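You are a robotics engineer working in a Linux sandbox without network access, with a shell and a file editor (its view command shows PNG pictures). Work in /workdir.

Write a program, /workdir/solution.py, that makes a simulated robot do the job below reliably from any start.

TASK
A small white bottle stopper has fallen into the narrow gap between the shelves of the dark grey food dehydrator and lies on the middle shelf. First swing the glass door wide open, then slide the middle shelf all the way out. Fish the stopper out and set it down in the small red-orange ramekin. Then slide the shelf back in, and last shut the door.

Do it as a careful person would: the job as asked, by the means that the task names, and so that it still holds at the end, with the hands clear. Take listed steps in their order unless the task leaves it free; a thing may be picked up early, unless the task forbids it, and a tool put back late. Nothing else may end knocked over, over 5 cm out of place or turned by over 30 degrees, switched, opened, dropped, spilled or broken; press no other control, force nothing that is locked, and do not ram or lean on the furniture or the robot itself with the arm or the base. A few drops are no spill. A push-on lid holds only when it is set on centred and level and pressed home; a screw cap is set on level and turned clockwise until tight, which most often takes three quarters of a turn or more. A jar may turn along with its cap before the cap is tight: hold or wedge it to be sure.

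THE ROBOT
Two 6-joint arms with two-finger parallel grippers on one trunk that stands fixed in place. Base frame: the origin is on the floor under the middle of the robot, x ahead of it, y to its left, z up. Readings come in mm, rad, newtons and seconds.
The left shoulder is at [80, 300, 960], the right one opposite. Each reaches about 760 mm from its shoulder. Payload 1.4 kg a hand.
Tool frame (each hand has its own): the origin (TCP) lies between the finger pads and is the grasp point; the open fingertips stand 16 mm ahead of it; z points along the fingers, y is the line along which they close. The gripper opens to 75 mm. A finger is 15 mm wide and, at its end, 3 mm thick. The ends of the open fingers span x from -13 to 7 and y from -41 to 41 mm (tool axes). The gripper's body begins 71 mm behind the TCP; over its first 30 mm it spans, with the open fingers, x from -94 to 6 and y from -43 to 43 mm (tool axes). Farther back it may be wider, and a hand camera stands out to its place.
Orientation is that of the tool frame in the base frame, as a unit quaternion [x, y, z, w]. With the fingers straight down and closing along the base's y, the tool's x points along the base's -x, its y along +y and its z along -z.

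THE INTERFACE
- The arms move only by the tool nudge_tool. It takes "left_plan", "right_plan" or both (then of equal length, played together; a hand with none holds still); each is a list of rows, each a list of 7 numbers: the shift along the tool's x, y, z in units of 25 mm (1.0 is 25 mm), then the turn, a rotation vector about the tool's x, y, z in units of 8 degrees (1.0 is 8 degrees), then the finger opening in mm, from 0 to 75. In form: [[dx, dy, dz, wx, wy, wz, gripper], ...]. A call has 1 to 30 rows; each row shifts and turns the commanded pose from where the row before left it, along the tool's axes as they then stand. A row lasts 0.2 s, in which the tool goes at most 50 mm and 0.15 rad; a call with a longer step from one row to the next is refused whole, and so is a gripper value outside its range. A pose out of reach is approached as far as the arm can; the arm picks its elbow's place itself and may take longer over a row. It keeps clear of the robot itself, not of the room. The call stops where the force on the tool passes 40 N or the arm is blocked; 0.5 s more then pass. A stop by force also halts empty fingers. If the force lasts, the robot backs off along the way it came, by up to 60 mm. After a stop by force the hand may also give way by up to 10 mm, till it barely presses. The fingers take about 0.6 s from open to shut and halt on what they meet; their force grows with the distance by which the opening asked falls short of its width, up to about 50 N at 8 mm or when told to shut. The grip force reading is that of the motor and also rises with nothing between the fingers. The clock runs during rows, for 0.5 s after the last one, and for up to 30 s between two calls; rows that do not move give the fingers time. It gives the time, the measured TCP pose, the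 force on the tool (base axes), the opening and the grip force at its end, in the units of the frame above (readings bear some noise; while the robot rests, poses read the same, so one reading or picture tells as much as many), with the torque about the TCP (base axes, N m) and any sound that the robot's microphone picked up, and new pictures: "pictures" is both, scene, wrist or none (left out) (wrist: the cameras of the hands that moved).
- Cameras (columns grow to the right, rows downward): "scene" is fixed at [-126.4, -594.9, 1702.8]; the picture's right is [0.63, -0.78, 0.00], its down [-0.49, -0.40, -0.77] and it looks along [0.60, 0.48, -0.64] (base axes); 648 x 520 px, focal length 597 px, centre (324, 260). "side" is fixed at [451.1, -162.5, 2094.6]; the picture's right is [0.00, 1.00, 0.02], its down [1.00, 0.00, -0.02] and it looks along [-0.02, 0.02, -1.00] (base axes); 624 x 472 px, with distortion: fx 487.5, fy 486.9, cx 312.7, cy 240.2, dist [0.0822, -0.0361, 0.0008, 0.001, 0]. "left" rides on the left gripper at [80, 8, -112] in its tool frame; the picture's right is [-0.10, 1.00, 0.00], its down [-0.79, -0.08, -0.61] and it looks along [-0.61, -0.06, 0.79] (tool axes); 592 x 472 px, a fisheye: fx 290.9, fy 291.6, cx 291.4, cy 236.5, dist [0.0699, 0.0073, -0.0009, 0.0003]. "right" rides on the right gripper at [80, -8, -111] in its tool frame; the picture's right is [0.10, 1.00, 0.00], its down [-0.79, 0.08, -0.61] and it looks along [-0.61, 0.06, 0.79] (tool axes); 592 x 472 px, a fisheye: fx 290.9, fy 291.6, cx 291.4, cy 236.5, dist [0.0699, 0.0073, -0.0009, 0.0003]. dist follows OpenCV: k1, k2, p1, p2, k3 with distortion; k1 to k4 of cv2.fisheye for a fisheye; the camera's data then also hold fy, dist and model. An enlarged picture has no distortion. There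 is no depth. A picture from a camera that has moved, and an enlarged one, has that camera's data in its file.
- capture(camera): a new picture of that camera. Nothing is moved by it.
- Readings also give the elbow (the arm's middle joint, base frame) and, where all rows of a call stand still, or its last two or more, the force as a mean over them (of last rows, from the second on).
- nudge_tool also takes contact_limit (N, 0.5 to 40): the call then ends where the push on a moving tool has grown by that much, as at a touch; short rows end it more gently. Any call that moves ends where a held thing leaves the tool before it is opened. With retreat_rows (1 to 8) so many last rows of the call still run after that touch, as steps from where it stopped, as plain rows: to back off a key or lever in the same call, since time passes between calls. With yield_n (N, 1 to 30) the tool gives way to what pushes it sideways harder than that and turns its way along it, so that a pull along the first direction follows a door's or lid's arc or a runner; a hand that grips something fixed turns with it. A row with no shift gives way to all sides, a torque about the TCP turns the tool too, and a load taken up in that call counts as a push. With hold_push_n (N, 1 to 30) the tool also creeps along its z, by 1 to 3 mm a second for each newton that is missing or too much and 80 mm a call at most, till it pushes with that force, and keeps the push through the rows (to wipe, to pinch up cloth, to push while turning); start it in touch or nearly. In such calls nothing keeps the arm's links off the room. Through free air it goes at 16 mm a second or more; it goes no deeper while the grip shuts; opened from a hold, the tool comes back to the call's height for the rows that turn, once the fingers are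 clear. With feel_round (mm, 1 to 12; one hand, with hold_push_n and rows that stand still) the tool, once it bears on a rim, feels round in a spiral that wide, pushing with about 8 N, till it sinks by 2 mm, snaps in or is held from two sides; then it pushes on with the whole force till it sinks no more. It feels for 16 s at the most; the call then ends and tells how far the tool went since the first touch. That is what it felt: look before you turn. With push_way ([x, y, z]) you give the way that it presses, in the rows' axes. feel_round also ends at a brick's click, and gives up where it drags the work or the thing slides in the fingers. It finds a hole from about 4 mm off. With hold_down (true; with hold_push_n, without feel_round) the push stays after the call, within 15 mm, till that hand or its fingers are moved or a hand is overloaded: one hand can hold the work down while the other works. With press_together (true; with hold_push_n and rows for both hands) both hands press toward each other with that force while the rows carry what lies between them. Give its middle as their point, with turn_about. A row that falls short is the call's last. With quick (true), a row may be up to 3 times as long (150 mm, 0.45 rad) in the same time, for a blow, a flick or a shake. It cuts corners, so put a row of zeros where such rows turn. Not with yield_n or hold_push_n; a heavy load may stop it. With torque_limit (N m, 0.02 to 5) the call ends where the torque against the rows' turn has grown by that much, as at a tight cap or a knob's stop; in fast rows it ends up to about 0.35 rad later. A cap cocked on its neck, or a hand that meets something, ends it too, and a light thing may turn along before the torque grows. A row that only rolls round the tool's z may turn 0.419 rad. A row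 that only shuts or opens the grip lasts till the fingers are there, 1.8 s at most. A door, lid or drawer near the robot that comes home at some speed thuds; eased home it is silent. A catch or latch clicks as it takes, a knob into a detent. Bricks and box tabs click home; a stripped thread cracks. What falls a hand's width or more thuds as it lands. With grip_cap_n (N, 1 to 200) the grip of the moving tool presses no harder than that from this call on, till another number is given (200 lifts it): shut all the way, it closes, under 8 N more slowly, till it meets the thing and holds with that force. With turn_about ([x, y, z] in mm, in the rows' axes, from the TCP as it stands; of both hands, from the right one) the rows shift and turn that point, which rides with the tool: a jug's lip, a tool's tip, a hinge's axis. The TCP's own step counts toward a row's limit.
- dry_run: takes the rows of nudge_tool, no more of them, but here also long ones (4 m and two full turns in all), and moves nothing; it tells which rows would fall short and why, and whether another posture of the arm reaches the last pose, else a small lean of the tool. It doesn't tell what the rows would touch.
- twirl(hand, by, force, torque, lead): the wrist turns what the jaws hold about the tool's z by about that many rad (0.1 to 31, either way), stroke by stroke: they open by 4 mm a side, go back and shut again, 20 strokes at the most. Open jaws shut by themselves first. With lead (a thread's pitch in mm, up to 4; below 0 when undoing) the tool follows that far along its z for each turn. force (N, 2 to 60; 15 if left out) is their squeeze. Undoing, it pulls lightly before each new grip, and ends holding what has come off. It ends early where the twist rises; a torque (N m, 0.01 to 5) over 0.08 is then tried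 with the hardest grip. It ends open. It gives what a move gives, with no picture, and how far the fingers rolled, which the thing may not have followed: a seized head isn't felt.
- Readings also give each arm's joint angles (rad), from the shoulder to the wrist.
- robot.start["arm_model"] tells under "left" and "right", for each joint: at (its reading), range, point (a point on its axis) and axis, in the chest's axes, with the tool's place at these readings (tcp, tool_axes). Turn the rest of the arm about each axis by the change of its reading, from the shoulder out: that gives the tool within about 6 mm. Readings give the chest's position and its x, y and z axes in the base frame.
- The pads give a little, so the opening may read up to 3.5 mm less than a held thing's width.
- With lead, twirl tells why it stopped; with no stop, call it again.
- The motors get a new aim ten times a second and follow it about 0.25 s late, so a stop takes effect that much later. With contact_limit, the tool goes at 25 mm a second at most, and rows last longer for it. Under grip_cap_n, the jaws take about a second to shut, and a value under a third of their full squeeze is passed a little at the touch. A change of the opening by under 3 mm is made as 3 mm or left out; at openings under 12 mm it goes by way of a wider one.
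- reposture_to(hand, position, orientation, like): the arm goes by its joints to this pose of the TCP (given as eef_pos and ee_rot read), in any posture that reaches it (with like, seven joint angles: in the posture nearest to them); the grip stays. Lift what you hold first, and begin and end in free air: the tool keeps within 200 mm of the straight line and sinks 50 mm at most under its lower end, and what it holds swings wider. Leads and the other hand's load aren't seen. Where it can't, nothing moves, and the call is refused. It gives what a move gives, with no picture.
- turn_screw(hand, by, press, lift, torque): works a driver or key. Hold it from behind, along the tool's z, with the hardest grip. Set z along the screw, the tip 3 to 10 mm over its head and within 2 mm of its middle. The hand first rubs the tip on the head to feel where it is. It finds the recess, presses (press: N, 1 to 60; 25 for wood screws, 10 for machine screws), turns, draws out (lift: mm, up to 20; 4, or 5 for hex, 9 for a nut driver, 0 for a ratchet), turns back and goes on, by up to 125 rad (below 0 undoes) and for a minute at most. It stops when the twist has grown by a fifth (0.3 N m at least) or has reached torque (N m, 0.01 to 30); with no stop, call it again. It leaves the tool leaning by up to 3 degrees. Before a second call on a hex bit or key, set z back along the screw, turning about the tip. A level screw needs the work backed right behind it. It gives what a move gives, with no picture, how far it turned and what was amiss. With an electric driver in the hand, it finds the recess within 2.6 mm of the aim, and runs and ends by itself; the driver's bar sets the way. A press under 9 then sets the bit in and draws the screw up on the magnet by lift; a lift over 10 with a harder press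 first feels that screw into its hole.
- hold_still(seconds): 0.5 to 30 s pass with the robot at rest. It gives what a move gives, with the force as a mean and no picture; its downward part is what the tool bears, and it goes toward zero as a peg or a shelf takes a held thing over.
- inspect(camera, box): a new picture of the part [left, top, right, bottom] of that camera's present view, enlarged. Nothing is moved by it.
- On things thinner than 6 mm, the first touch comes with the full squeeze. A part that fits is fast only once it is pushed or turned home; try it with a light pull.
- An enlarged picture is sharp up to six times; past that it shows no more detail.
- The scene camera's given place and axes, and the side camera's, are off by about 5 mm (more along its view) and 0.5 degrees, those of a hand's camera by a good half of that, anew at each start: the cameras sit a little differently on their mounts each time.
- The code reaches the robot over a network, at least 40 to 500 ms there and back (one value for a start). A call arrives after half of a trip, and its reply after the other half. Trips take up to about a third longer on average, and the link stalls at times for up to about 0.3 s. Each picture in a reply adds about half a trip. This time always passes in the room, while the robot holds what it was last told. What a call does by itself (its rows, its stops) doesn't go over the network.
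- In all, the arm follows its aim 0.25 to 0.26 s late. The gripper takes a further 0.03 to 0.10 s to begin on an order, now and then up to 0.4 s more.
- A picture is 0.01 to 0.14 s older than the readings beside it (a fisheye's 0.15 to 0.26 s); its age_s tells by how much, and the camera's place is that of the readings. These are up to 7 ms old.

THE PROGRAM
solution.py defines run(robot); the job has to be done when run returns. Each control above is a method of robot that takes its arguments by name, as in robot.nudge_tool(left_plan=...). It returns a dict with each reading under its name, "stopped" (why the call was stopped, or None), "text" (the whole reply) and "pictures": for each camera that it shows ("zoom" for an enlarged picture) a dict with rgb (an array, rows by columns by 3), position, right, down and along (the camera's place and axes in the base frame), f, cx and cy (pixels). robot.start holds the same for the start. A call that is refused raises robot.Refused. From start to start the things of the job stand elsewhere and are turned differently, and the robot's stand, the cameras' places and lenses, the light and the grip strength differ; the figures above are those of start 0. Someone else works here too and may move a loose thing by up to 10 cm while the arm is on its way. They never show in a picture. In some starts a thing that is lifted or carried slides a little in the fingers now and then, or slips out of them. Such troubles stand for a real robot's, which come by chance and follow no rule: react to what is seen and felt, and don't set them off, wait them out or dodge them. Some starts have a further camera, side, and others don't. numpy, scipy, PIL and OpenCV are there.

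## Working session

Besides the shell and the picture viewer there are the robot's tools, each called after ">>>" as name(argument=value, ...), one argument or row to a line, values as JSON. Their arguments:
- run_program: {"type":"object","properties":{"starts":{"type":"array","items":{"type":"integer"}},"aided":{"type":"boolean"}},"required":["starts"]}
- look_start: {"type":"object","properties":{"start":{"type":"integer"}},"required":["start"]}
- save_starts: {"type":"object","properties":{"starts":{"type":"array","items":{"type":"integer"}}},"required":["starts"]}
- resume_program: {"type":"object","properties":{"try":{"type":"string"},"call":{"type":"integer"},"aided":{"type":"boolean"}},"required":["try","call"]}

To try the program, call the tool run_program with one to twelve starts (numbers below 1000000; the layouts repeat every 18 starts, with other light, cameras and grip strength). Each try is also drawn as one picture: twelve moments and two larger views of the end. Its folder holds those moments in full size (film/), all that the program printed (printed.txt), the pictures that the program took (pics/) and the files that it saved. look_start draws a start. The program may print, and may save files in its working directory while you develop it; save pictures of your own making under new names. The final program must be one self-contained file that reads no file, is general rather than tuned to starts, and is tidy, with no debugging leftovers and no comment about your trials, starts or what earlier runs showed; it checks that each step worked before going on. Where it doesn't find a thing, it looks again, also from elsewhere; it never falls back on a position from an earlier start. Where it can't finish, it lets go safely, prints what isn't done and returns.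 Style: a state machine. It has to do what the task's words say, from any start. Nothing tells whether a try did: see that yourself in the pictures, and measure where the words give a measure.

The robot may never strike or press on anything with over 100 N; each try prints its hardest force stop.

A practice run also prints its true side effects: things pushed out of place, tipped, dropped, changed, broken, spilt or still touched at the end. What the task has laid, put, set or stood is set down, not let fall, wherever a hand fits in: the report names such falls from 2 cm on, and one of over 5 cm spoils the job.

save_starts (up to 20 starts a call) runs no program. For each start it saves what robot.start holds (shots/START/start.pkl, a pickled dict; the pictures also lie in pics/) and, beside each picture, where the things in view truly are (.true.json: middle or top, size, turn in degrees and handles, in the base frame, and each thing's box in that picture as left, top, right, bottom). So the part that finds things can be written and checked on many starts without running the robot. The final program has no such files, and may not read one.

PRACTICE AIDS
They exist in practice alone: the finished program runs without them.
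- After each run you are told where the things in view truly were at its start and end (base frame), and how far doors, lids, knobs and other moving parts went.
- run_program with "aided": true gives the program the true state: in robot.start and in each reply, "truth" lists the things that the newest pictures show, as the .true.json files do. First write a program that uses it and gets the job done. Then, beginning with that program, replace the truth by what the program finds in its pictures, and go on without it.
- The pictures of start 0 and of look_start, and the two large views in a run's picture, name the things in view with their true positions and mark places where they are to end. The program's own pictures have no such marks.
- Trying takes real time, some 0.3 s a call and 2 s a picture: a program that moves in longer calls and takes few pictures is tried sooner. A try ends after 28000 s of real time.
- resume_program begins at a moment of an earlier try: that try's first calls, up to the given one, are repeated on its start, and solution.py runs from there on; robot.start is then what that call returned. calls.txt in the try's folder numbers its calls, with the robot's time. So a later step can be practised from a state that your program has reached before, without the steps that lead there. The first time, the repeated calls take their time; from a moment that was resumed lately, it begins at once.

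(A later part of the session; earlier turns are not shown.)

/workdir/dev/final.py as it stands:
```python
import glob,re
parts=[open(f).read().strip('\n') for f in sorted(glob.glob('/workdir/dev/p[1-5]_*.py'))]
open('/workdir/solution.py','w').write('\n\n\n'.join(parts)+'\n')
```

```bash
cd /workdir && ls dev && grep -n "viewpoint" dev/p*.py && python3 dev/final.py && python3 dev/lint.py solution.py; md5sum solution.py; wc solution.py
```

```text
bak025
bak029
base.py
bundle.py
clear.py
dbg.py
e1.py
e2.py
e3.py
e4.py
e5.py
e6.py
final.py
final_025.py
final_029.py
fit.py
kin.py
lg.py
lint.py
mk.sh
mont.py
old
ov.py
p1_vision.py
p2_dryer.py
p3_things.py
p4_hand.py
p5_job.py
pic.py
replay.py
shots.py
sub.py
zlog.py
dev/p5_job.py:52:    def viewpoint(self, state, angle, *places):
dev/p5_job.py:132:    def view_ramekin(self, near, *viewpoint):
dev/p5_job.py:134:        pose = self.facing(near, *viewpoint)
dev/p5_job.py:211:        hand.travel(self.viewpoint(State.PULL_DOOR, self.door, (150, 255, 125, 0, 25),
dev/p5_job.py:455:        hand.travel(self.viewpoint(State.SWING_DOOR, max(self.door, 75), (130, 250, 210, -30, 30),
dev/p5_job.py:478:        hand.travel(self.viewpoint(State.SHUT_DOOR, max(self.door, HANDOVER), (70, 320, 200, 20, 30),
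undefined set()
unused {'carry', 'push_shelf', 'check', 'pull_door', 'push_door', '__init__', 'survey', '__matmul__', 'pull_shelf', 'swing_door', 'pick', '_', 'shut_door'}
attrs never read set()
long lines [] lines 1309
063f25d2135123502e556a168c57e142  solution.py
 1309  7449 61631 solution.py
```

```bash
cd /workdir && diff dev/final_029.py solution.py; ls runs | tail -8
```

```text
359a360,364
> def shows_dryer(fit):
>     """Whether a fit of a hand camera's picture lies on the dehydrator, or at least on its cabinet."""
>     return max(fit.quality, fit.quality_of(0)) > 0.42
> 
> 
368c373
<     return Pose(vec(x, y, COUNTER_HEIGHT), yawed(-fit.x[5])) if fit.quality_of(0) > 0.42 else None
---
>     return Pose(vec(x, y, COUNTER_HEIGHT), yawed(-fit.x[5])) if shows_dryer(fit) else None
832a838
>         self.visits = Counter()
843a850,853
>     def viewpoint(self, state, angle, *places):
>         """One of some places before the door: another at each visit to a state, as the glass mirrors."""
>         return self.at_door(angle, *places[(self.visits[state] - 1) % len(places)])
> 
884c894
<         if fit.quality_of(0) < 0.42:
---
>         if not shows_dryer(fit):
888c898
<         if fit.quality_of(0) < 0.42:
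---
>         if not shows_dryer(fit):
999c1009,1010
<         hand.travel(self.at_door(self.door, 150, 255, 125, 0, 25), opening=44)
---
>         hand.travel(self.viewpoint(State.PULL_DOOR, self.door, (150, 255, 125, 0, 25),
>                                    (115, 300, 125, 10, 25)), opening=44)
1242c1253,1254
<         hand.travel(self.at_door(max(self.door, 75), 130, 250, 210, -30, 30), opening=0)
---
>         hand.travel(self.viewpoint(State.SWING_DOOR, max(self.door, 75), (130, 250, 210, -30, 30),
>                                    (170, 200, 220, -35, 30)), opening=0)
1264c1276,1277
<         hand.travel(self.at_door(max(self.door, HANDOVER), 70, 320, 200, 20, 30), opening=0)
---
>         hand.travel(self.viewpoint(State.SHUT_DOOR, max(self.door, HANDOVER), (70, 320, 200, 20, 30),
>                                    (60, 375, 200, 25, 30)), opening=0)
1281,1283c1294,1296
<     job, state, visits = Job(robot), State.SURVEY, Counter()
<     while state is not State.DONE and visits[state] < MOST_VISITS:
<         visits[state] += 1
---
>     job, state = Job(robot), State.SURVEY
>     while state is not State.DONE and job.visits[state] < MOST_VISITS:
>         job.visits[state] += 1
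030_start558011
030_start666014
030_start774015
030_start882016
031_start16
031_start180017
031_start4
031_start558011
```

```bash
cd /workdir && sed -n 1,440p solution.py
```

```text
"""Fetch a bottle stopper from the middle shelf of a food dehydrator and set it in a ramekin.

The job is a state machine (see State and Job at the end). The things are found by fitting
models of their edges to pictures. Because the motors' readings are off by some degrees, a hand
fits its own camera's picture before each grasp or push and corrects itself by it.
"""
import itertools
from collections import Counter
from contextlib import suppress
from dataclasses import dataclass
from enum import Enum

import cv2
import numpy as np
from scipy.ndimage import gaussian_filter1d
from scipy.spatial.transform import Rotation

UP = np.array([0.0, 0.0, 1.0])

# ------------------------------------------------------------------ geometry


def vec(*numbers):
    return np.array(numbers, float)


def unit(v):
    return v / np.linalg.norm(v)


def turn(degrees):
    """The rotation matrix of a rotation vector in degrees."""
    return Rotation.from_rotvec(degrees, degrees=True).as_matrix()


def yawed(degrees):
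    return turn(UP * degrees)


def tool_axes(heading, pitch, roll=0.0):
    """The tool pointing `heading` degrees left of ahead and `pitch` degrees below level."""
    return yawed(heading) @ turn(vec(0, 90 + pitch, 0)) @ yawed(roll)


@dataclass
class Pose:
    origin: np.ndarray
    axes: np.ndarray

    def place(self, points):
        """Points of this frame in the outer one."""
        return points @ self.axes.T + self.origin

    def local(self, points):
        """Points of the outer frame in this one."""
        return (points - self.origin) @ self.axes

    def shifted(self, shift):
        return Pose(self.origin + shift, self.axes)

    def backed(self, distance):
        """The tool drawn back along its fingers."""
        return self.shifted(-distance * self.axes[:, 2])

    def __matmul__(self, inner):
        return Pose(self.place(inner.origin), self.axes @ inner.axes)


# ------------------------------------------------------------------ cameras


def project(pic, points):
    """The pixels at which a picture shows points of the base frame."""
    d = np.asarray(points, float) - pic["position"]
    x, y, z = d @ pic["right"], d @ pic["down"], d @ pic["along"]
    if pic.get("model") == "fisheye":
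        r = np.maximum(np.hypot(x, y), 1e-9)
        angle = np.arctan2(r, z)
        scale = angle * np.polyval([*pic["dist"][::-1], 1], np.minimum(angle, 1.6) ** 2) / r
        u, v = x * scale, y * scale
    else:
        u, v = x / np.maximum(z, 1), y / np.maximum(z, 1)
        if pic.get("model"):
            k1, k2, p1, p2, k3 = pic["dist"]
            r2 = np.minimum(u * u + v * v, 1.5)
            scale = 1 + r2 * (k1 + r2 * (k2 + r2 * k3))
            u, v = (u * scale + 2 * p1 * u * v + p2 * (r2 + 2 * u * u),
                    v * scale + 2 * p2 * u * v + p1 * (r2 + 2 * v * v))
    return np.stack([pic["f"] * u + pic["cx"], pic.get("fy", pic["f"]) * v + pic["cy"]], -1)


def sample(image, pixels):
    """An image's values at an array of pixels; NaN outside of it."""
    flat = np.clip(pixels.reshape(len(pixels), -1, 2), -9, 9999).astype(np.float32)
    values = cv2.remap(image, flat[..., 0], flat[..., 1], cv2.INTER_LINEAR,
                       borderMode=cv2.BORDER_CONSTANT, borderValue=np.nan)
    return values.reshape(pixels.shape[:-1])


def brightness(pic):
    return np.where(pic.get("hidden", False), np.nan, pic["rgb"].mean(2) + 8).astype(np.float32)


# ------------------------------------------------------------------ fitting edge models
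# An edge model is an array of short pieces. Each piece has three points: its two ends and
# a point on its brighter side, which is the first end again where either side may be.


def edge(a, b, bright=(0, 0, 0), piece=25.0):
    a, b = np.array(a, float), np.array(b, float)
    points = np.linspace(a, b, max(1, round(np.linalg.norm(b - a) / piece)) + 1)
    return np.stack([points[:-1], points[1:], points[:-1] + bright], 1)


def rod_edges(a, b, radius, eye, bright=1):
    """The two flanks of a round rod as seen from `eye`."""
    side = unit(np.cross(b - a, a - eye))
    return [edge(a + s * radius, b + s * radius, -s * bright) for s in (side, -side)]


def box_edges(low, high, radius, eye, dark=1):
    """The outline of a box with rounded edges as seen from `eye`."""
    inner = np.array([low, high], float) + [[radius], [-radius]]
    pieces = []
    for axis in range(3):
        others = [k for k in range(3) if k != axis]
        for ends in itertools.product((0, 1), repeat=2):
            a, b = inner.copy()
            a[others] = b[others] = inner[ends, others]
            side = unit(np.cross(b - a, a - eye))
            for s in (side, -side):
                if (s[others] * (2 * np.array(ends) - 1) >= 0).all():
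                    pieces.append(edge(a + s * radius, b + s * radius, s * dark))
    return np.concatenate(pieces)


@dataclass
class Fit:
    x: np.ndarray        # the fitted parameters
    support: np.ndarray  # for each piece, from 0 to 1: how clearly an edge lies under it
    seen: np.ndarray     # for each piece: whether it is in view
    view: np.ndarray     # for each piece: the number of the view that it belongs to

    @property
    def quality(self):
        return self.support.sum() / max(self.seen.sum(), 8)

    def quality_of(self, view):
        return self.support[self.view == view].sum() / max(self.seen[self.view == view].sum(), 6)

    def evidence_of(self, view):
        """The support that a view has beyond what its pieces would find by chance."""
        return (self.support - 0.25 * self.seen)[self.view == view].sum()


def edges_across(image, ends, normal, polarity, offsets):
    """For each piece, where along its normal an image has edges, and how clear they are."""
    step = offsets[1] - offsets[0]
    along = ends[:, None, 0] + (ends[:, 1] - ends[:, 0])[:, None] * np.linspace(.05, .95, 10)[:, None]
    strips = sample(image, along[:, :, None] + normal[:, None, None] * offsets[:, None])
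    slope = gaussian_filter1d(strips, 1 / step, axis=2, order=1, truncate=2.5) * 2.5 / step
    mean = slope.mean(1)
    seen = np.isfinite(mean) & (np.linalg.norm(ends[:, 1] - ends[:, 0], axis=1) > 2.5)[:, None]
    mean = np.where(seen, np.where(polarity[:, None] == 0, abs(mean), mean * polarity[:, None]), 0)
    peak = np.zeros_like(seen)
    peak[:, 1:-1] = ((mean[:, 1:-1] > np.maximum(mean[:, :-2], 0)) & (mean[:, 1:-1] >= mean[:, 2:])
                     & seen[:, :-2] & seen[:, 2:])
    unrest = (slope ** 2).mean(1) + (0.03 * strips.mean(1)) ** 2
    clarity = np.where(peak, mean ** 2 / unrest, 0)
    best = np.argsort(-clarity, 1)[:, :max(4, int(offsets[-1] / 3))]
    return offsets[best], np.take_along_axis(clarity, best, 1), seen


def align_once(views, x, home, spread, search):
    """One round of `align`: the model is taken as linear around x and searched by `search`."""
    strips, slopes = [], []
    for pic, image, model in views:
        pixels = project(pic, model(x))
        run = pixels[:, 1] - pixels[:, 0]
        normal = np.c_[run[:, 1], -run[:, 0]] / (np.linalg.norm(run, axis=1)[:, None] + 1e-9)
        polarity = np.sign(np.round(((pixels[:, 2] - pixels[:, 0]) * normal).sum(1), 4))
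        strips.append((image, pixels[:, :2], normal, polarity))
        moved = [(project(pic, model(x + d / 100)) - pixels)[:, :2].mean(1) for d in np.diag(spread)]
        slopes.append(100 * (np.array(moved) * normal).sum(2).T)
    jacobian = np.concatenate(slopes)
    reach = np.clip(2.5 * search * np.percentile(np.linalg.norm(jacobian, axis=1), 80), 6, 90)
    offsets = np.arange(-reach - 3, reach + 3, 0.25)
    place, clarity, seen = map(np.concatenate, zip(*[edges_across(*s, offsets) for s in strips]))
    piece, home = np.arange(len(jacobian)), (home - x) / spread

    def cells(guesses):
        index = np.rint((guesses @ jacobian.T - offsets[0]) * 4)
        return np.clip(index, 0, len(offsets) - 1).astype(int)

    def best_first(guesses):
        merit = pull[piece, cells(guesses)].sum(1) - 0.25 * ((guesses - home) ** 2).sum(1)
        return guesses[np.argsort(-merit)]

    guesses = np.random.default_rng(0).normal(size=(1000 * len(x), len(x))) * 1.2 * search
    guesses[0] = 0
    for keep, width in zip((300, 300, 150, 80, 40), np.geomspace(max(reach / 10, 1.5), 1, 5)):
        pulls = clarity[:, None] * np.exp(-0.5 * ((offsets[:, None] - place[:, None]) / width) ** 2)
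        pull, nearest = pulls.max(2), np.take_along_axis(place, pulls.argmax(2), 1)
        guesses = best_first(guesses)[:keep]
        for _ in range(3):
            cell = cells(guesses)
            weight = pull[piece, cell] / width ** 2
            stiffness = (weight[:, None] * jacobian.T) @ jacobian + 0.5 * np.eye(len(x))
            load = (weight * nearest[piece, cell]) @ jacobian + 0.5 * home
            guesses = np.linalg.solve(stiffness, load[..., None])[..., 0]
    best = best_first(guesses)[0]
    return Fit(x + best * spread, pull[piece, cells(best)], seen[piece, cells(best)],
               np.repeat(np.arange(len(slopes)), [len(slope) for slope in slopes]))


def align(make_views, home, spread, searches=(1, 0.3, 0.05)):
    """Find the parameters, within about `spread` of `home`, at which models lie on edges.

    make_views(x) lists (picture, image, model) with the edges that show at about x;
    model(x) gives their pieces in the base frame.
    """
    home, spread = np.array(home, float), np.array(spread, float)
    x = home
    for search in searches:
        fit = align_once(make_views(x), x, home, spread, search)
        x = fit.x
    return fit


# ------------------------------------------------------------------ the dehydrator
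# Its frame has the origin on the counter under the door's hinge, x into the cabinet, y to
# the left and z up. Sizes are in mm.

COUNTER_HEIGHT = 914.0                            # the standard one, as a first guess
WALLS = vec((6.5, -298, 8), (306, 1.6, 230))      # boxes are given by two opposite corners
HEAD = vec((7.5, -297, 230), (306, 1, 286))
MOUTH = vec((6.5, -285.6, 22), (6.5, -10, 230))
GLASS = vec((-2.5, -295, 13.5), (3, 0, 228))
TAB = vec((9, -176.5, 108), (13, -119.5, 128))    # the middle shelf's pull tab
RAIL = vec((16.5, -276, 109.8), (16.5, -20, 113.6))  # the face of that shelf's front rail
BAR = vec(-31, -268, 120)                         # the middle of the door's handle
SHELF_PITCH = 60.0
SHELF_TRAVEL = 180.0
DOOR_TRAVEL = 110.0                               # degrees


def swung(points, angle):
    """Where points of the shut door lie when it stands open by `angle` degrees."""
    return points @ yawed(angle)


def cabinet_edges(eye):
    head, walls = box_edges(*HEAD, 6, eye, dark=0), box_edges(*WALLS, 1, eye)
    pieces = [head[head[:, :2, 2].max(1) > HEAD[0, 2] + 7],
              walls[walls[:, :2, 2].min(1) < WALLS[1, 2] - 3]]
    if eye[0] < -abs(eye[2] - HEAD[0, 2]) / 2:
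        (x, right, floor), (_, left, roof) = MOUTH
        pieces += [edge([x, y, floor + 5], [x, y, roof - 5], [0, out, 0])
                   for y, out in ((left, 1), (right, -1))]
    return np.concatenate(pieces)


def shelf_edges(eye, level=0):
    """The tab and the front rail of the lower (-1), middle (0) or upper (1) shelf."""
    tab, ((x, right, low), (_, left, high)) = np.array([TAB, RAIL]) + level * SHELF_PITCH * UP
    spans = (right, tab[0, 1] - 6), (left, tab[1, 1] + 6)
    return np.concatenate([box_edges(*tab, 1, eye, dark=0),
                           *(edge([x, a, z], [x, b, z], inward * UP)
                             for a, b in spans for z, inward in ((low, 1), (high, -1)))])


def door_edges(eye, angle):
    """The outline of the glass and of its bar, as points of the shut door."""
    eye = swung(eye, -angle)
    pieces = rod_edges(BAR - 30 * UP, BAR + 30 * UP, 5, eye, bright=int(angle < 20))
    if angle > 5:
        glass = box_edges(*GLASS, 0.5, eye)
        pieces.append(glass[glass[:, :2, 1].min(1) < -10])
    return np.concatenate(pieces)


def fixed_edges(eye):
    """The edges that show from `eye` and belong neither to the door nor to the middle shelf."""
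    pieces = [cabinet_edges(eye)]
    if eye[0] < 0 and eye[2] < 1.5 * HEAD[1, 2]:
        pieces += [shelf_edges(eye, level) for level in (-1, 1)]
    return np.concatenate(pieces)


def dryer_guesses(pics):
    """Places ahead of the robot where a box of the cabinet's size would be dark and plain."""
    grid = np.array(list(itertools.product(range(380, 840, 20), range(-260, 400, 20))), float)
    box = np.stack(np.meshgrid(*np.linspace(WALLS[0], HEAD[1], 7).T), -1).reshape(-1, 3)
    skin = box[((box == WALLS[0]) | (box == HEAD[1])).any(1)]
    origins = np.c_[grid, np.full(len(grid), COUNTER_HEIGHT)]
    merit = np.zeros(len(grid))
    for pic in pics:
        light = np.log(brightness(pic))
        smooth = cv2.GaussianBlur(light, (0, 0), 2)
        grain = cv2.GaussianBlur(abs(light - smooth), (0, 0), 3)
        red, _, blue = np.log(cv2.GaussianBlur(pic["rgb"], (0, 0), 2).astype(np.float32) + 20).T
        tint = abs(red - blue - np.percentile(red - blue, 15)).T
        plain = np.exp(-(grain / 0.1) ** 2 - (tint / 0.15) ** 2) * (smooth < np.percentile(smooth, 80))
        values = sample(plain.astype(np.float32), project(pic, origins[:, None] + skin))
        merit += np.nan_to_num(values, nan=0.4).mean(1)
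    guesses = []
    for origin in origins[np.argsort(-merit)]:
        if all(np.linalg.norm(origin - other) > 55 for other in guesses):
            guesses.append(origin)
        if len(guesses) == 8:
            return guesses


def fit_dryer(pics, guess, spread):
    """The dehydrator's x, y, z and yaw near a guess, from pictures of the fixed cameras."""
    images = [brightness(pic) for pic in pics]

    def frame(x):
        return Pose(x[:3], yawed(x[3]))

    def views(x):
        for k, (pic, image) in enumerate(zip(pics, images)):
            eye = frame(x).local(pic["position"])
            pieces = np.concatenate([fixed_edges(eye), door_edges(eye, 0)])
            yield pic, image, lambda x, p=pieces, k=k: frame(x).place(p) + x[4 + 3 * k:7 + 3 * k]

    mounts = np.zeros(3 * len(pics))
    return align(views, [*guess, *mounts], [*spread, *mounts + 7], searches=(1, 0.5, 0.2, 0.05))


def find_dryer(pics):
    """The dehydrator's frame from pictures of the fixed cameras, or None."""
    fits = [fit_dryer(pics, [*origin, 0], (35, 35, 8, 5)) for origin in dryer_guesses(pics)]
    x, y, _, yaw = max(fits, key=lambda fit: fit.support.sum()).x[:4]
    fit = fit_dryer(pics, (x, y, COUNTER_HEIGHT, yaw), (15, 15, 5, 2))
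    return Pose(fit.x[:3], yawed(fit.x[3])) if fit.quality > 0.35 else None


def fit_hand(pic, dryer, home, spread):
    """Fit a hand camera's picture of the dehydrator.

    The parameters are the hand's shift (3) and turn (3) from where it is thought to be, the
    door's angle and how far the middle shelf is out.
    """
    image, tcp = brightness(pic), pic["tool"].origin

    def seen(pieces, x):
        return (dryer.place(pieces) - tcp - x[:3]) @ turn(x[3:6]) + tcp

    def views(x):
        eye = dryer.local(tcp + x[:3] + turn(x[3:6]) @ (pic["position"] - tcp))
        fixed, door, shelf = fixed_edges(eye), door_edges(eye, x[6]), shelf_edges(eye + [x[7], 0, 0])
        return [(pic, image, lambda x: seen(fixed, x)),
                (pic, image, lambda x: seen(swung(door, x[6]), x)),
                (pic, image, lambda x: seen(shelf - [x[7], 0, 0], x))]

    return align(views, home, spread, searches=(1, 0.5, 0.2, 0.05))


def shows_dryer(fit):
    """Whether a fit of a hand camera's picture lies on the dehydrator, or at least on its cabinet."""
    return max(fit.quality, fit.quality_of(0)) > 0.42


def sight_dryer(pic):
    """The dehydrator's frame as a hand's camera shows it somewhere ahead of the robot, or None."""
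    guesses = [Pose(vec(x, y, COUNTER_HEIGHT), np.eye(3))
               for x in range(470, 800, 60) for y in range(-100, 300, 60)]
    guess, fit = max(((guess, fit_hand(pic, guess, np.zeros(8), (22, 22, 15, 3, 3, 4, 0.1, 0.1)))
                      for guess in guesses), key=lambda found: found[1].quality)
    tcp = pic["tool"].origin
    x, y, _ = (guess.origin - tcp - fit.x[:3]) @ turn(fit.x[3:6]) + tcp
    return Pose(vec(x, y, COUNTER_HEIGHT), yawed(-fit.x[5])) if shows_dryer(fit) else None


def corrected(pic, shift, twist):
    """A hand camera's picture once its hand is known to be shifted and turned by so much."""
    tool, spin = pic["tool"], turn(twist)
    return dict(pic, position=tool.origin + shift + spin @ (pic["position"] - tool.origin),
                tool=Pose(tool.origin + shift, spin @ tool.axes),
                **{axis: spin @ pic[axis] for axis in ("right", "down", "along")})


# ------------------------------------------------------------------ the stopper and the ramekin
# Both are round. Each is given as convex parts, and each part as (radius, height) pairs.

STOPPER = (vec((13, 0), (15.3, 1.5), (16, 4), (15.3, 6.5), (12, 9.5), (7.5, 12.7)),
           vec((5.7, 10), (8, 24)))
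RAMEKIN = (vec((21, 5), (30.5, 9), (37, 14), (40.7, 21), (42.5, 30), (44.5, 42), (44.5, 43)),
           vec((22.5, 0), (22.5, 7)))


def circle(count):
    angles = np.arange(count) * 2 * np.pi / count
    return np.c_[np.cos(angles), np.sin(angles)]


def surface(profile):
    """Points on the skin of a round part."""
    return np.concatenate([np.c_[r * circle(48), np.full(48, z)] for r, z in profile])


def across(sights):
    """The level and the upward direction at right angles to lines of sight."""
    level = np.cross(sights, UP + 1e-6)
    axes = np.stack([level, np.cross(level, sights)], -2)
    return axes / np.linalg.norm(axes, axis=-1, keepdims=True)


def outline(parts, pose, eye, piece, bright):
    """The edge model of a round thing's outline as seen from `eye`."""
    def flat(points):
        rays = (points - eye) / np.linalg.norm(points - eye, axis=-1, keepdims=True)
        return np.float32(1000 * rays @ across(pose.origin - eye).T)

    skins = [pose.place(surface(part)) for part in parts]
    rims = [skin[cv2.convexHull(flat(skin), returnPoints=False).ravel()] for skin in skins]
    pieces = []
    for rim, other in zip(rims, rims[::-1]):
        loop = np.r_[rim, rim[:1]]
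        way = np.r_[0, np.cumsum(np.linalg.norm(np.diff(flat(loop), axis=0), axis=1) + 1e-6)]
        stops = np.linspace(0, way[-1], int(way[-1] * np.linalg.norm(rim[0] - eye) / 1000 / piece) + 1)
        points = np.array([np.interp(stops, way, column) for column in loop.T]).T
        pieces += [(a, b, rim.mean(0) if bright else a) for a, b in zip(points, points[1:])
                   if cv2.pointPolygonTest(flat(other), flat((a + b) / 2).tolist(), True) < -2]
    return np.array(pieces)


def fit_round(pic, models, pose, spread):
    """The pose of a thing near a guess, and the fit. Models are pairs (image, edges(pose))."""
    def moved(x):
        return Pose(pose.origin + x[:3], turn(x[3:]) @ pose.axes)

    def views(x):
        return [(pic, image, lambda x, pieces=moved(x).local(edges(moved(x))): moved(x).place(pieces))
                for image, edges in models]

    fit = align(views, np.zeros(6), spread, searches=(1, 0.3, 0.1))
    return moved(fit.x), fit
```

```bash
cd /workdir && sed -n 440,860p solution.py
```

```text
def best_fit(fits):
    """The pose and quality of the best of some fits."""
    return max(((pose, fit.quality) for pose, fit in fits), key=lambda found: found[1], default=(None, 0))


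def blobs(pic, image, centres, radius, half_height, count):
    """The centres at which a flattened ball would cover most brightly what is dim around it."""
    sights = centres - pic["position"]
    rise = abs(sights[:, 2]) / np.linalg.norm(sights, axis=1)
    axes = across(sights)
    axes[:, 0] *= radius
    axes[:, 1] *= np.hypot(radius * rise, half_height * np.sqrt(1 - rise ** 2))[:, None]
    inner, outer = (np.sort(sample(image, project(pic, centres[:, None] + ring @ axes)))
                    for ring in (np.r_[0.35 * circle(8), 0.7 * circle(16)], 1.35 * circle(24)))
    merit = np.nan_to_num(inner[:, 3:12].mean(1) - outer[:, 3:15].mean(1) + 0 * inner[:, 16], nan=-9)
    found = []
    for _ in range(count):
        best = merit.argmax()
        found.append((centres[best], merit[best]))
        merit[np.linalg.norm(centres - centres[best], axis=1) < 1.2 * radius] = -9
    return found


def grid(frame, low, high, height, step):
    """Points over a rectangle of a frame."""
    xs, ys = (np.arange(a, b, step) for a, b in zip(low, high))
    return frame.place(vec(*itertools.product(xs, ys, [height])))


def disc(centre, radius, step):
    """Points over a level disc."""
    points = grid(Pose(centre, np.eye(3)), (-radius, -radius), (radius, radius), 0, step)
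    return points[np.linalg.norm(points - centre, axis=1) < radius]


def colours(pic):
    """The logarithms of red, green and blue."""
    light = np.log(cv2.GaussianBlur(pic["rgb"].astype(np.float32), (0, 0), 0.7) + 10)
    return np.moveaxis(np.where(np.atleast_3d(pic.get("hidden", False)), np.float32("nan"), light), 2, 0)


def redness(pic):
    """How much more red than green each pixel is."""
    red, green, _ = colours(pic)
    return red - green


def whiteness(pic):
    """How bright each pixel is, less its colour."""
    red, green, blue = colours(pic)
    tint = red - blue
    return green - 2 * np.maximum(abs(tint - np.nanmedian(tint)) - 0.15, 0)


def fit_ramekin(pic, place, spread):
    """Fit the ramekin's red outline, its outline in brightness and its rim."""
    def rim(pose):
        points = pose.place(surface(RAMEKIN[0][-1:]))
        return np.stack([points, np.roll(points, 1, 0), points], 1)

    models = [(1 + redness(pic), lambda pose: outline(RAMEKIN, pose, pic["position"], 6, True)),
              (brightness(pic), lambda pose: outline(RAMEKIN, pose, pic["position"], 6, False)),
              (brightness(pic), rim)]
    return fit_round(pic, models, Pose(place, np.eye(3)), (*spread, 1, 1, 0.01))


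def ramekin_guesses(pic, places):
    """Those of some places on the counter where a picture shows a red thing of the right size."""
    return [(centre - 24 * UP, merit)
            for centre, merit in blobs(pic, redness(pic), places + 24 * UP, 44, 20, 2) if merit > 0.2]


def find_ramekin(pic, places):
    """Where the ramekin stands, from a hand camera's picture, or None."""
    eye = pic["position"]
    pose, quality = best_fit(fit_ramekin(pic, eye + (guess - eye) * nearer, (12, 12, 6))
                             for guess, _ in ramekin_guesses(pic, places) for nearer in (1, 0.9, 0.8))
    return pose.origin if quality > 0.45 else None


def holds_stopper(pic, ramekin):
    """Whether a picture from above shows a pale patch, wider than a glint, within the ramekin's rim."""
    pale = np.uint8(redness(pic) < np.nanmedian(redness(pic)) + 0.3)
    patches = cv2.morphologyEx(pale, cv2.MORPH_OPEN, np.ones((5, 5))).astype(np.float32)
    return np.nanmean(sample(patches, project(pic, disc(ramekin + 43 * UP, 37, 2)))) > 0.055


def find_clutter(pic, places):
    """Those of some places on the counter that a picture doesn't show to be bare."""
    red, _, blue = colours(pic)
    tint = sample(cv2.GaussianBlur(red - blue, (0, 0), 2), project(pic, places + 10 * UP))
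    return places[~(abs(tint - np.nanmedian(tint)) < 0.25)]


def fit_stopper(pic, pose, spread):
    models = [(brightness(pic), lambda pose: outline(STOPPER, pose, pic["position"], 4, False))]
    return fit_round(pic, models, pose, spread)


def resting(spot, axes):
    """The stopper turned to `axes` and resting on a spot."""
    points = np.concatenate([surface(part) for part in STOPPER]) @ axes.T
    return Pose(spot - [*points[:, :2].mean(0), points[:, 2].min()], axes)


def plain_spots(pic, places):
    """Those of some places over which a picture shows a smooth, colourless patch of the stopper's size."""
    _, green, blue = colours(pic)
    grain = cv2.medianBlur(np.nan_to_num(abs(green - cv2.GaussianBlur(green, (0, 0), 1.5)), nan=1), 5)
    tint = cv2.GaussianBlur(green - blue, (0, 0), 1)
    plain = ((cv2.GaussianBlur(grain, (0, 0), 1.5) < 0.016) & (abs(tint - np.nanmedian(tint)) < 0.1)
             & (green > np.nanpercentile(green, 60) - 0.7))
    pixels, spots = project(pic, places + 15 * UP), []
    for patch in cv2.findContours(np.uint8(plain), cv2.RETR_LIST, cv2.CHAIN_APPROX_NONE)[0]:
        middle, radius = cv2.minEnclosingCircle(patch)
        misses = np.linalg.norm(pixels - middle, axis=1)
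        spot, fill = places[misses.argmin()], cv2.contourArea(patch) / (np.pi * radius ** 2)
        size = 2 * (radius + 3.5) * np.linalg.norm(spot + 15 * UP - pic["position"]) / pic["f"]
        if misses.min() < 8 and 23 < size < 45 and fill > 0.38:
            spots.append(spot)
    return spots


def fit_toppled(pic, spots, spread):
    """Fits of the stopper lying on its side, or standing either way up, at some spots."""
    ways = [(np.eye(3), 0.01), (turn(vec(180, 0, 0)), 0.01),
            *((yawed(heading) @ turn(vec(0, 112, 0)), 20) for heading in range(0, 360, 45))]
    return [fit_stopper(pic, resting(spot, axes), (*spread, 2, 2, spin))
            for spot in spots for axes, spin in ways]


def find_stopper(pic, places):
    """The pose of the stopper if it rests on one of some places of a shelf, upright or not; else None."""
    light = whiteness(pic)
    pose, quality = best_fit(fit_stopper(pic, resting(centre - 5 * UP, np.eye(3)), (6, 6, 3, 1, 1, 0.01))
                             for centre, _ in blobs(pic, light, places + 5 * UP, 15.5, 5.5, 8))
    if quality < 0.8:
        spots = [centre - 12 * UP for centre, _ in blobs(pic, light, places + 12 * UP, 12, 11, 4)]
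        toppled, rival = best_fit(fit_toppled(pic, spots, (7, 7, 3)))
        if rival > max(quality, 0.72):
            return toppled
    return pose if quality > 0.68 else None


def find_fallen_stopper(pic, places):
    """The pose of the stopper if it lies on one of some places of the counter; else None."""
    spots = [spot for height in (0, 15) for spot in plain_spots(pic, places + height * UP)]
    pose, quality = best_fit(fit_toppled(pic, spots, (5, 5, 5)))
    return pose if quality > 0.65 else None


# ------------------------------------------------------------------ the hands

WIDE = 75.0                  # the gripper's full opening
TIP = 16.0                   # how far the fingertips stand ahead of the TCP
WRIST = vec(-42, 0, -241)    # the wrist's first joint, in tool axes
ARM = 516.0                  # from the shoulder to that joint with the elbow straight
FIRM_PUSH = 30.0             # newtons
MOST_OFFSET = 35.0           # more than the motors' readings and the fixed cameras are off by


class Setback(Exception):
    """A step that did not go as planned."""


def camera_shift(pic, tool, opening):
    """How far a hand's camera sits off its given place, in tool axes, from the fingers in view."""
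    pieces = []
    for side in (-1, 1):
        y = side * opening / 2
        pieces += [edge([-8.5, y, 13], [-38.8, y, -29], [0, -side, 0], 8),
                   edge([7, y + side * 4.2, 5], [7, y + side * 8, -15], [0, side, 0], 3.5),
                   edge([7, y + side * 11.8, -23], [7, y + side * 21.3, -46], [0, side, 0], 3.5)]
    views = [(pic, brightness(pic), lambda x: tool.place(np.concatenate(pieces) - x))]
    fit = align(lambda x: views, np.zeros(3), np.full(3, 3))
    return fit.x if fit.quality > 0.5 else np.zeros(3)


def hand_mask(pic, tool, opening, load):
    """The pixels of a hand camera's picture that the hand itself and its load cover."""
    finger = vec((3, -1, 18), (-11, -1, 18), (3, 5, 18), (8, 22, -44), (8, 29, -62),
                 (8, -1, -70), (-94, -1, -50), (-94, 29, -70))
    body = vec(*itertools.product((-94, 9), (-45, 45), (-62, -110)))
    parts = [body, *((finger + [0, opening / 2, 0]) * [1, side, 1] for side in (-1, 1))]
    if load is not None:
        parts.append(load.place(np.concatenate([np.c_[20 * circle(8), np.full(8, z)] for z in (-3, 15)])))
    mask = np.zeros(pic["rgb"].shape[:2], np.uint8)
    for part in parts:
        points = np.linspace(part[:, None], part[None], 5).reshape(-1, 3)
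        cv2.fillConvexPoly(mask, cv2.convexHull(np.int32(project(pic, tool.place(points)))), 1)
    return mask > 0


def hand_points(side, opening):
    """Points on the skin of a hand, in tool axes: of its fingers, and of its body and camera."""
    z = np.arange(TIP, -63, -3)
    under, top, thick = (np.interp(z, (-50, -20, 5, 16), sizes)
                         for sizes in ((7, 7, 7, 3), (-94, -42, -18, -9), (26, 12, 4.5, 3)))
    fingers = np.concatenate([np.c_[x, sign * (opening / 2 + y), z] for sign in (-1, 1)
                              for x, y in ((under, 0 * z), (under, thick), (top, thick))])
    body = vec(*itertools.product((-94, -44, 7), (-45, 0, 45), (-68, -90)))
    camera = vec(*itertools.product((-11, 11), repeat=3)) @ turn(vec(0, 38, 0))
    return fingers, np.r_[body, camera + [87, 8 if side == "left" else -8, -120.5]]


def twist_between(start, end):
    return Rotation.from_matrix(start.axes.T @ end.axes).as_rotvec(degrees=True)


class Hand:
    """One arm. Its poses are what the motors read, corrected by what its camera has shown."""

    def __init__(self, robot, side):
        self.robot, self.side, self.reply = robot, side, robot.start
        self.aim, self.asked_opening, self.load, self.clicked = self.reading, WIDE, None, False
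        self.offset, self.skew, self.mount = np.zeros(3), np.eye(3), np.zeros(3)
        self.shoulder = vec(*robot.start["chest position"]) + [80, 300 if side == "left" else -300, 0]
        self.raised = Pose(vec(*self.reading.origin[:2], COUNTER_HEIGHT + 120), tool_axes(0, 80))

    def read(self, name):
        return self.reply[f"{self.side}_{name}"]

    @property
    def reading(self):
        return Pose(vec(*self.read("eef_pos")), Rotation.from_quat(self.read("ee_rot")).as_matrix())

    @property
    def pose(self):
        return Pose(self.reading.origin + self.offset, self.skew @ self.reading.axes)

    @property
    def opening(self):
        return self.read("opening")

    @property
    def lag(self):
        """From where the tool is to where it is told to be."""
        return self.aim.origin - self.reading.origin

    def correct(self, shift, twist):
        self.offset, self.skew = self.offset + shift, turn(twist) @ self.skew

    def aim_for(self, pose):
        return Pose(pose.origin - self.offset, self.skew.T @ pose.axes)

    def heading_to(self, point):
        x, y, _ = point - self.shoulder
        return np.degrees(np.arctan2(y, x))

    def plan(self, aims):
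        """The rows that lead from the present aim through further ones."""
        rows = [np.r_[a.local(b.origin) / 25, twist_between(a, b) / 8, self.asked_opening].tolist()
                for a, b in zip([self.aim, *aims], aims)]
        return {f"{self.side}_plan": rows}

    def paced(self, start, end, step):
        """Aims one row apart on the straight way between two poses.

        They lie closer where the arm is nearly straight, as its links would fall behind there.
        """
        shift, twist, parts = end.origin - start.origin, twist_between(start, end), np.linspace(0, 1, 201)
        wrists = Rotation.from_rotvec(np.outer(parts, twist), degrees=True).apply(WRIST)
        spans = np.linalg.norm(start.place(wrists) + np.outer(parts, shift) - self.shoulder, axis=1)
        leverage = (1 - np.minimum(spans / ARM, 0.995) ** 2) ** -0.5
        even = max(np.linalg.norm(shift) / step, np.linalg.norm(twist) / 7, 0.1) / 200
        rows = np.r_[0, np.cumsum(np.maximum(4 * abs(np.diff(leverage)), even))]
        return [Pose(start.origin + shift * part, start.axes @ turn(twist * part))
                for part in np.interp(np.linspace(0, rows[-1], int(rows[-1]) + 2)[1:], rows, parts)]

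    def steer(self, goals, step=30.0, opening=None, **options):
        """Command poses in the motors' terms; False where the move ended early."""
        if opening is not None:
            self.asked_opening = opening
        aims = [aim for a, b in zip([self.aim, *goals], goals) for aim in self.paced(a, b, step)]
        for first in range(0, len(aims), 30):
            self.reply = self.robot.nudge_tool(**self.plan(aims[first:first + 30]), **options)
            self.clicked |= "click" in self.reply["text"]
            if self.reply["stopped"] or "out of reach" in self.reply["text"]:
                self.aim = self.reading
                return False
            self.aim = aims[first:first + 30][-1]
        return True

    def move(self, *poses, **options):
        return self.steer([self.aim_for(pose) for pose in poses], **options)

    def travel(self, *poses, **options):
        """A move through free air, which nothing should stop."""
        if not self.move(*poses, **options):
            if self.reply["stopped"]:
                raise Setback(self.reply["stopped"])
            if np.linalg.norm(poses[-1].origin - self.pose.origin) > 30:
                raise Setback(f"the {self.side} hand doesn't reach that far")

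    def shift(self, shift, **options):
        return self.steer([self.aim.shifted(shift)], **options)

    def grip(self, opening, **options):
        self.steer([self.aim], opening=opening, **options)
        return self.opening

    def reaches(self, pose):
        """Whether a pose is in reach with the elbow still somewhat bent."""
        wrist = (pose.place(WRIST) + self.aim_for(pose).place(WRIST)) / 2
        aim = self.aim_for(pose.shifted(10 * unit(wrist - self.shoulder)))
        return (np.linalg.norm(wrist - self.shoulder) < ARM - 11
                and "fall short" not in self.robot.dry_run(**self.plan([aim]))["text"])

    def drawn_in(self, pose):
        """The pose drawn towards the shoulder as far as it takes to reach it."""
        for _ in range(25):
            if self.reaches(pose):
                break
            pose = pose.shifted(yawed(self.heading_to(pose.origin)) @ [-10, 0, 0])
        return pose

    def settle(self, pose, within):
        """Make up for the soft joints until the tool is at the pose's place."""
        for _ in range(6):
            miss = pose.origin - self.pose.origin
            if np.linalg.norm(miss) < within or np.linalg.norm(self.lag + miss) > 25:
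                break
            self.shift(miss, step=8)

    def descend(self, pose):
        """Come down to a pose's place by degrees and never back up, or until something is met."""
        for short in (8, 0, 0, 0, 0, 0):
            miss = pose.origin - self.pose.origin
            down = max(-miss[2] - short, 0) if short else min(-miss[2], 3)
            if miss[2] > -2 or not self.shift(vec(*miss[:2] * (1 if short else 0.5), -down), step=5):
                break

    def lean(self, way, home):
        """Press on along a line, a little at a time, until home(the last gain) or a firm push."""
        start = self.reading.origin
        for _ in range(16):
            before = self.reading.origin
            astray = before - start - (before - start) @ way * way
            if (-way @ self.read("contact_force") > FIRM_PUSH or self.lag @ way > 30
                    or not self.shift(4 * way - 0.5 * astray, step=2.5)
                    or home((self.reading.origin - before) @ way)):
                break

    def calibrate(self):
        """Start afresh from the motors' readings, and find how the camera sits on the open hand."""
        pic = self.robot.capture(camera=self.side)["pictures"][self.side]
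        self.offset, self.skew = np.zeros(3), np.eye(3)
        self.mount = camera_shift(pic, self.reading, self.opening)

    def picture(self):
        """A picture of the hand's camera, with that camera's corrected place."""
        self.reply = self.robot.hold_still(seconds=0.8)
        pic, tool = dict(self.robot.capture(camera=self.side)["pictures"][self.side]), self.pose
        pic["position"] = tool.place(self.reading.local(vec(*pic["position"])) + self.mount)
        for axis in ("right", "down", "along"):
            pic[axis] = self.skew @ pic[axis]
        return dict(pic, tool=tool, hidden=hand_mask(pic, tool, self.opening, self.load))


# ------------------------------------------------------------------ the job

SHELF_TOP = 112.0
COUNTER_SPOTS = vec((-60, -390, 0), (110, -430, 0), (40, -570, 0))  # to look at, beside the cabinet
HANDOVER = 30.0       # the door's angle from which the right hand shuts it
CLEAR_EVIDENCE = 5.5  # more than stray edges give a model of the door or the shelf
MOST_VISITS = 5


class State(Enum):
    SURVEY = "find the dehydrator"
    PULL_DOOR = "pull the door ajar"
    PUSH_DOOR = "swing the door wide open"
    PULL_SHELF = "slide the middle shelf out"
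    SEARCH = "find the stopper"
    PICK = "take the stopper"
    CARRY = "carry the stopper to the ramekin"
    PLACE = "set the stopper down in the ramekin"
    CHECK = "see that the stopper lies in the ramekin"
    PUSH_SHELF = "slide the shelf back in"
    SWING_DOOR = "swing the door back"
    SHUT_DOOR = "shut the door"
    DONE = "done"


def box_distance(points, low, high):
    """How far the nearest of some points is from a box."""
    return np.linalg.norm(np.maximum(np.maximum(low - points, points - high), 0), axis=1).min()


class Job:
    """What is known of the scene, and for each state a method that returns the next state."""

    def __init__(self, robot):
        self.robot, self.left, self.right = robot, Hand(robot, "left"), Hand(robot, "right")
        self.dryer, self.door, self.door_seen, self.shelf = None, 0.0, False, 0.0
        self.stopper, self.picked_at, self.ramekin, self.clutter = None, None, None, None
        self.visits = Counter()

    # places

    def at(self, point, *angles):
        """A tool pose in the dehydrator's frame."""
        return self.dryer @ Pose(vec(*point), tool_axes(*angles))

    def at_door(self, angle, out, radius, height, *angles):
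        """A tool pose `out` before the door's glass and `radius` from its hinge."""
        return self.at(swung(vec(-out, -radius, height), angle), *angles)

    def viewpoint(self, state, angle, *places):
        """One of some places before the door: another at each visit to a state, as the glass mirrors."""
        return self.at_door(angle, *places[(self.visits[state] - 1) % len(places)])

    def facing(self, point, back, height, pitch, aside=0, roll=0):
        """A pose within reach from which the right hand looks at a point."""
        heading = self.right.heading_to(point)
        return self.right.drawn_in(Pose(point + yawed(heading) @ [-back, -aside, height],
                                        tool_axes(heading, pitch, roll)))

    def on_shelf(self, point):
```

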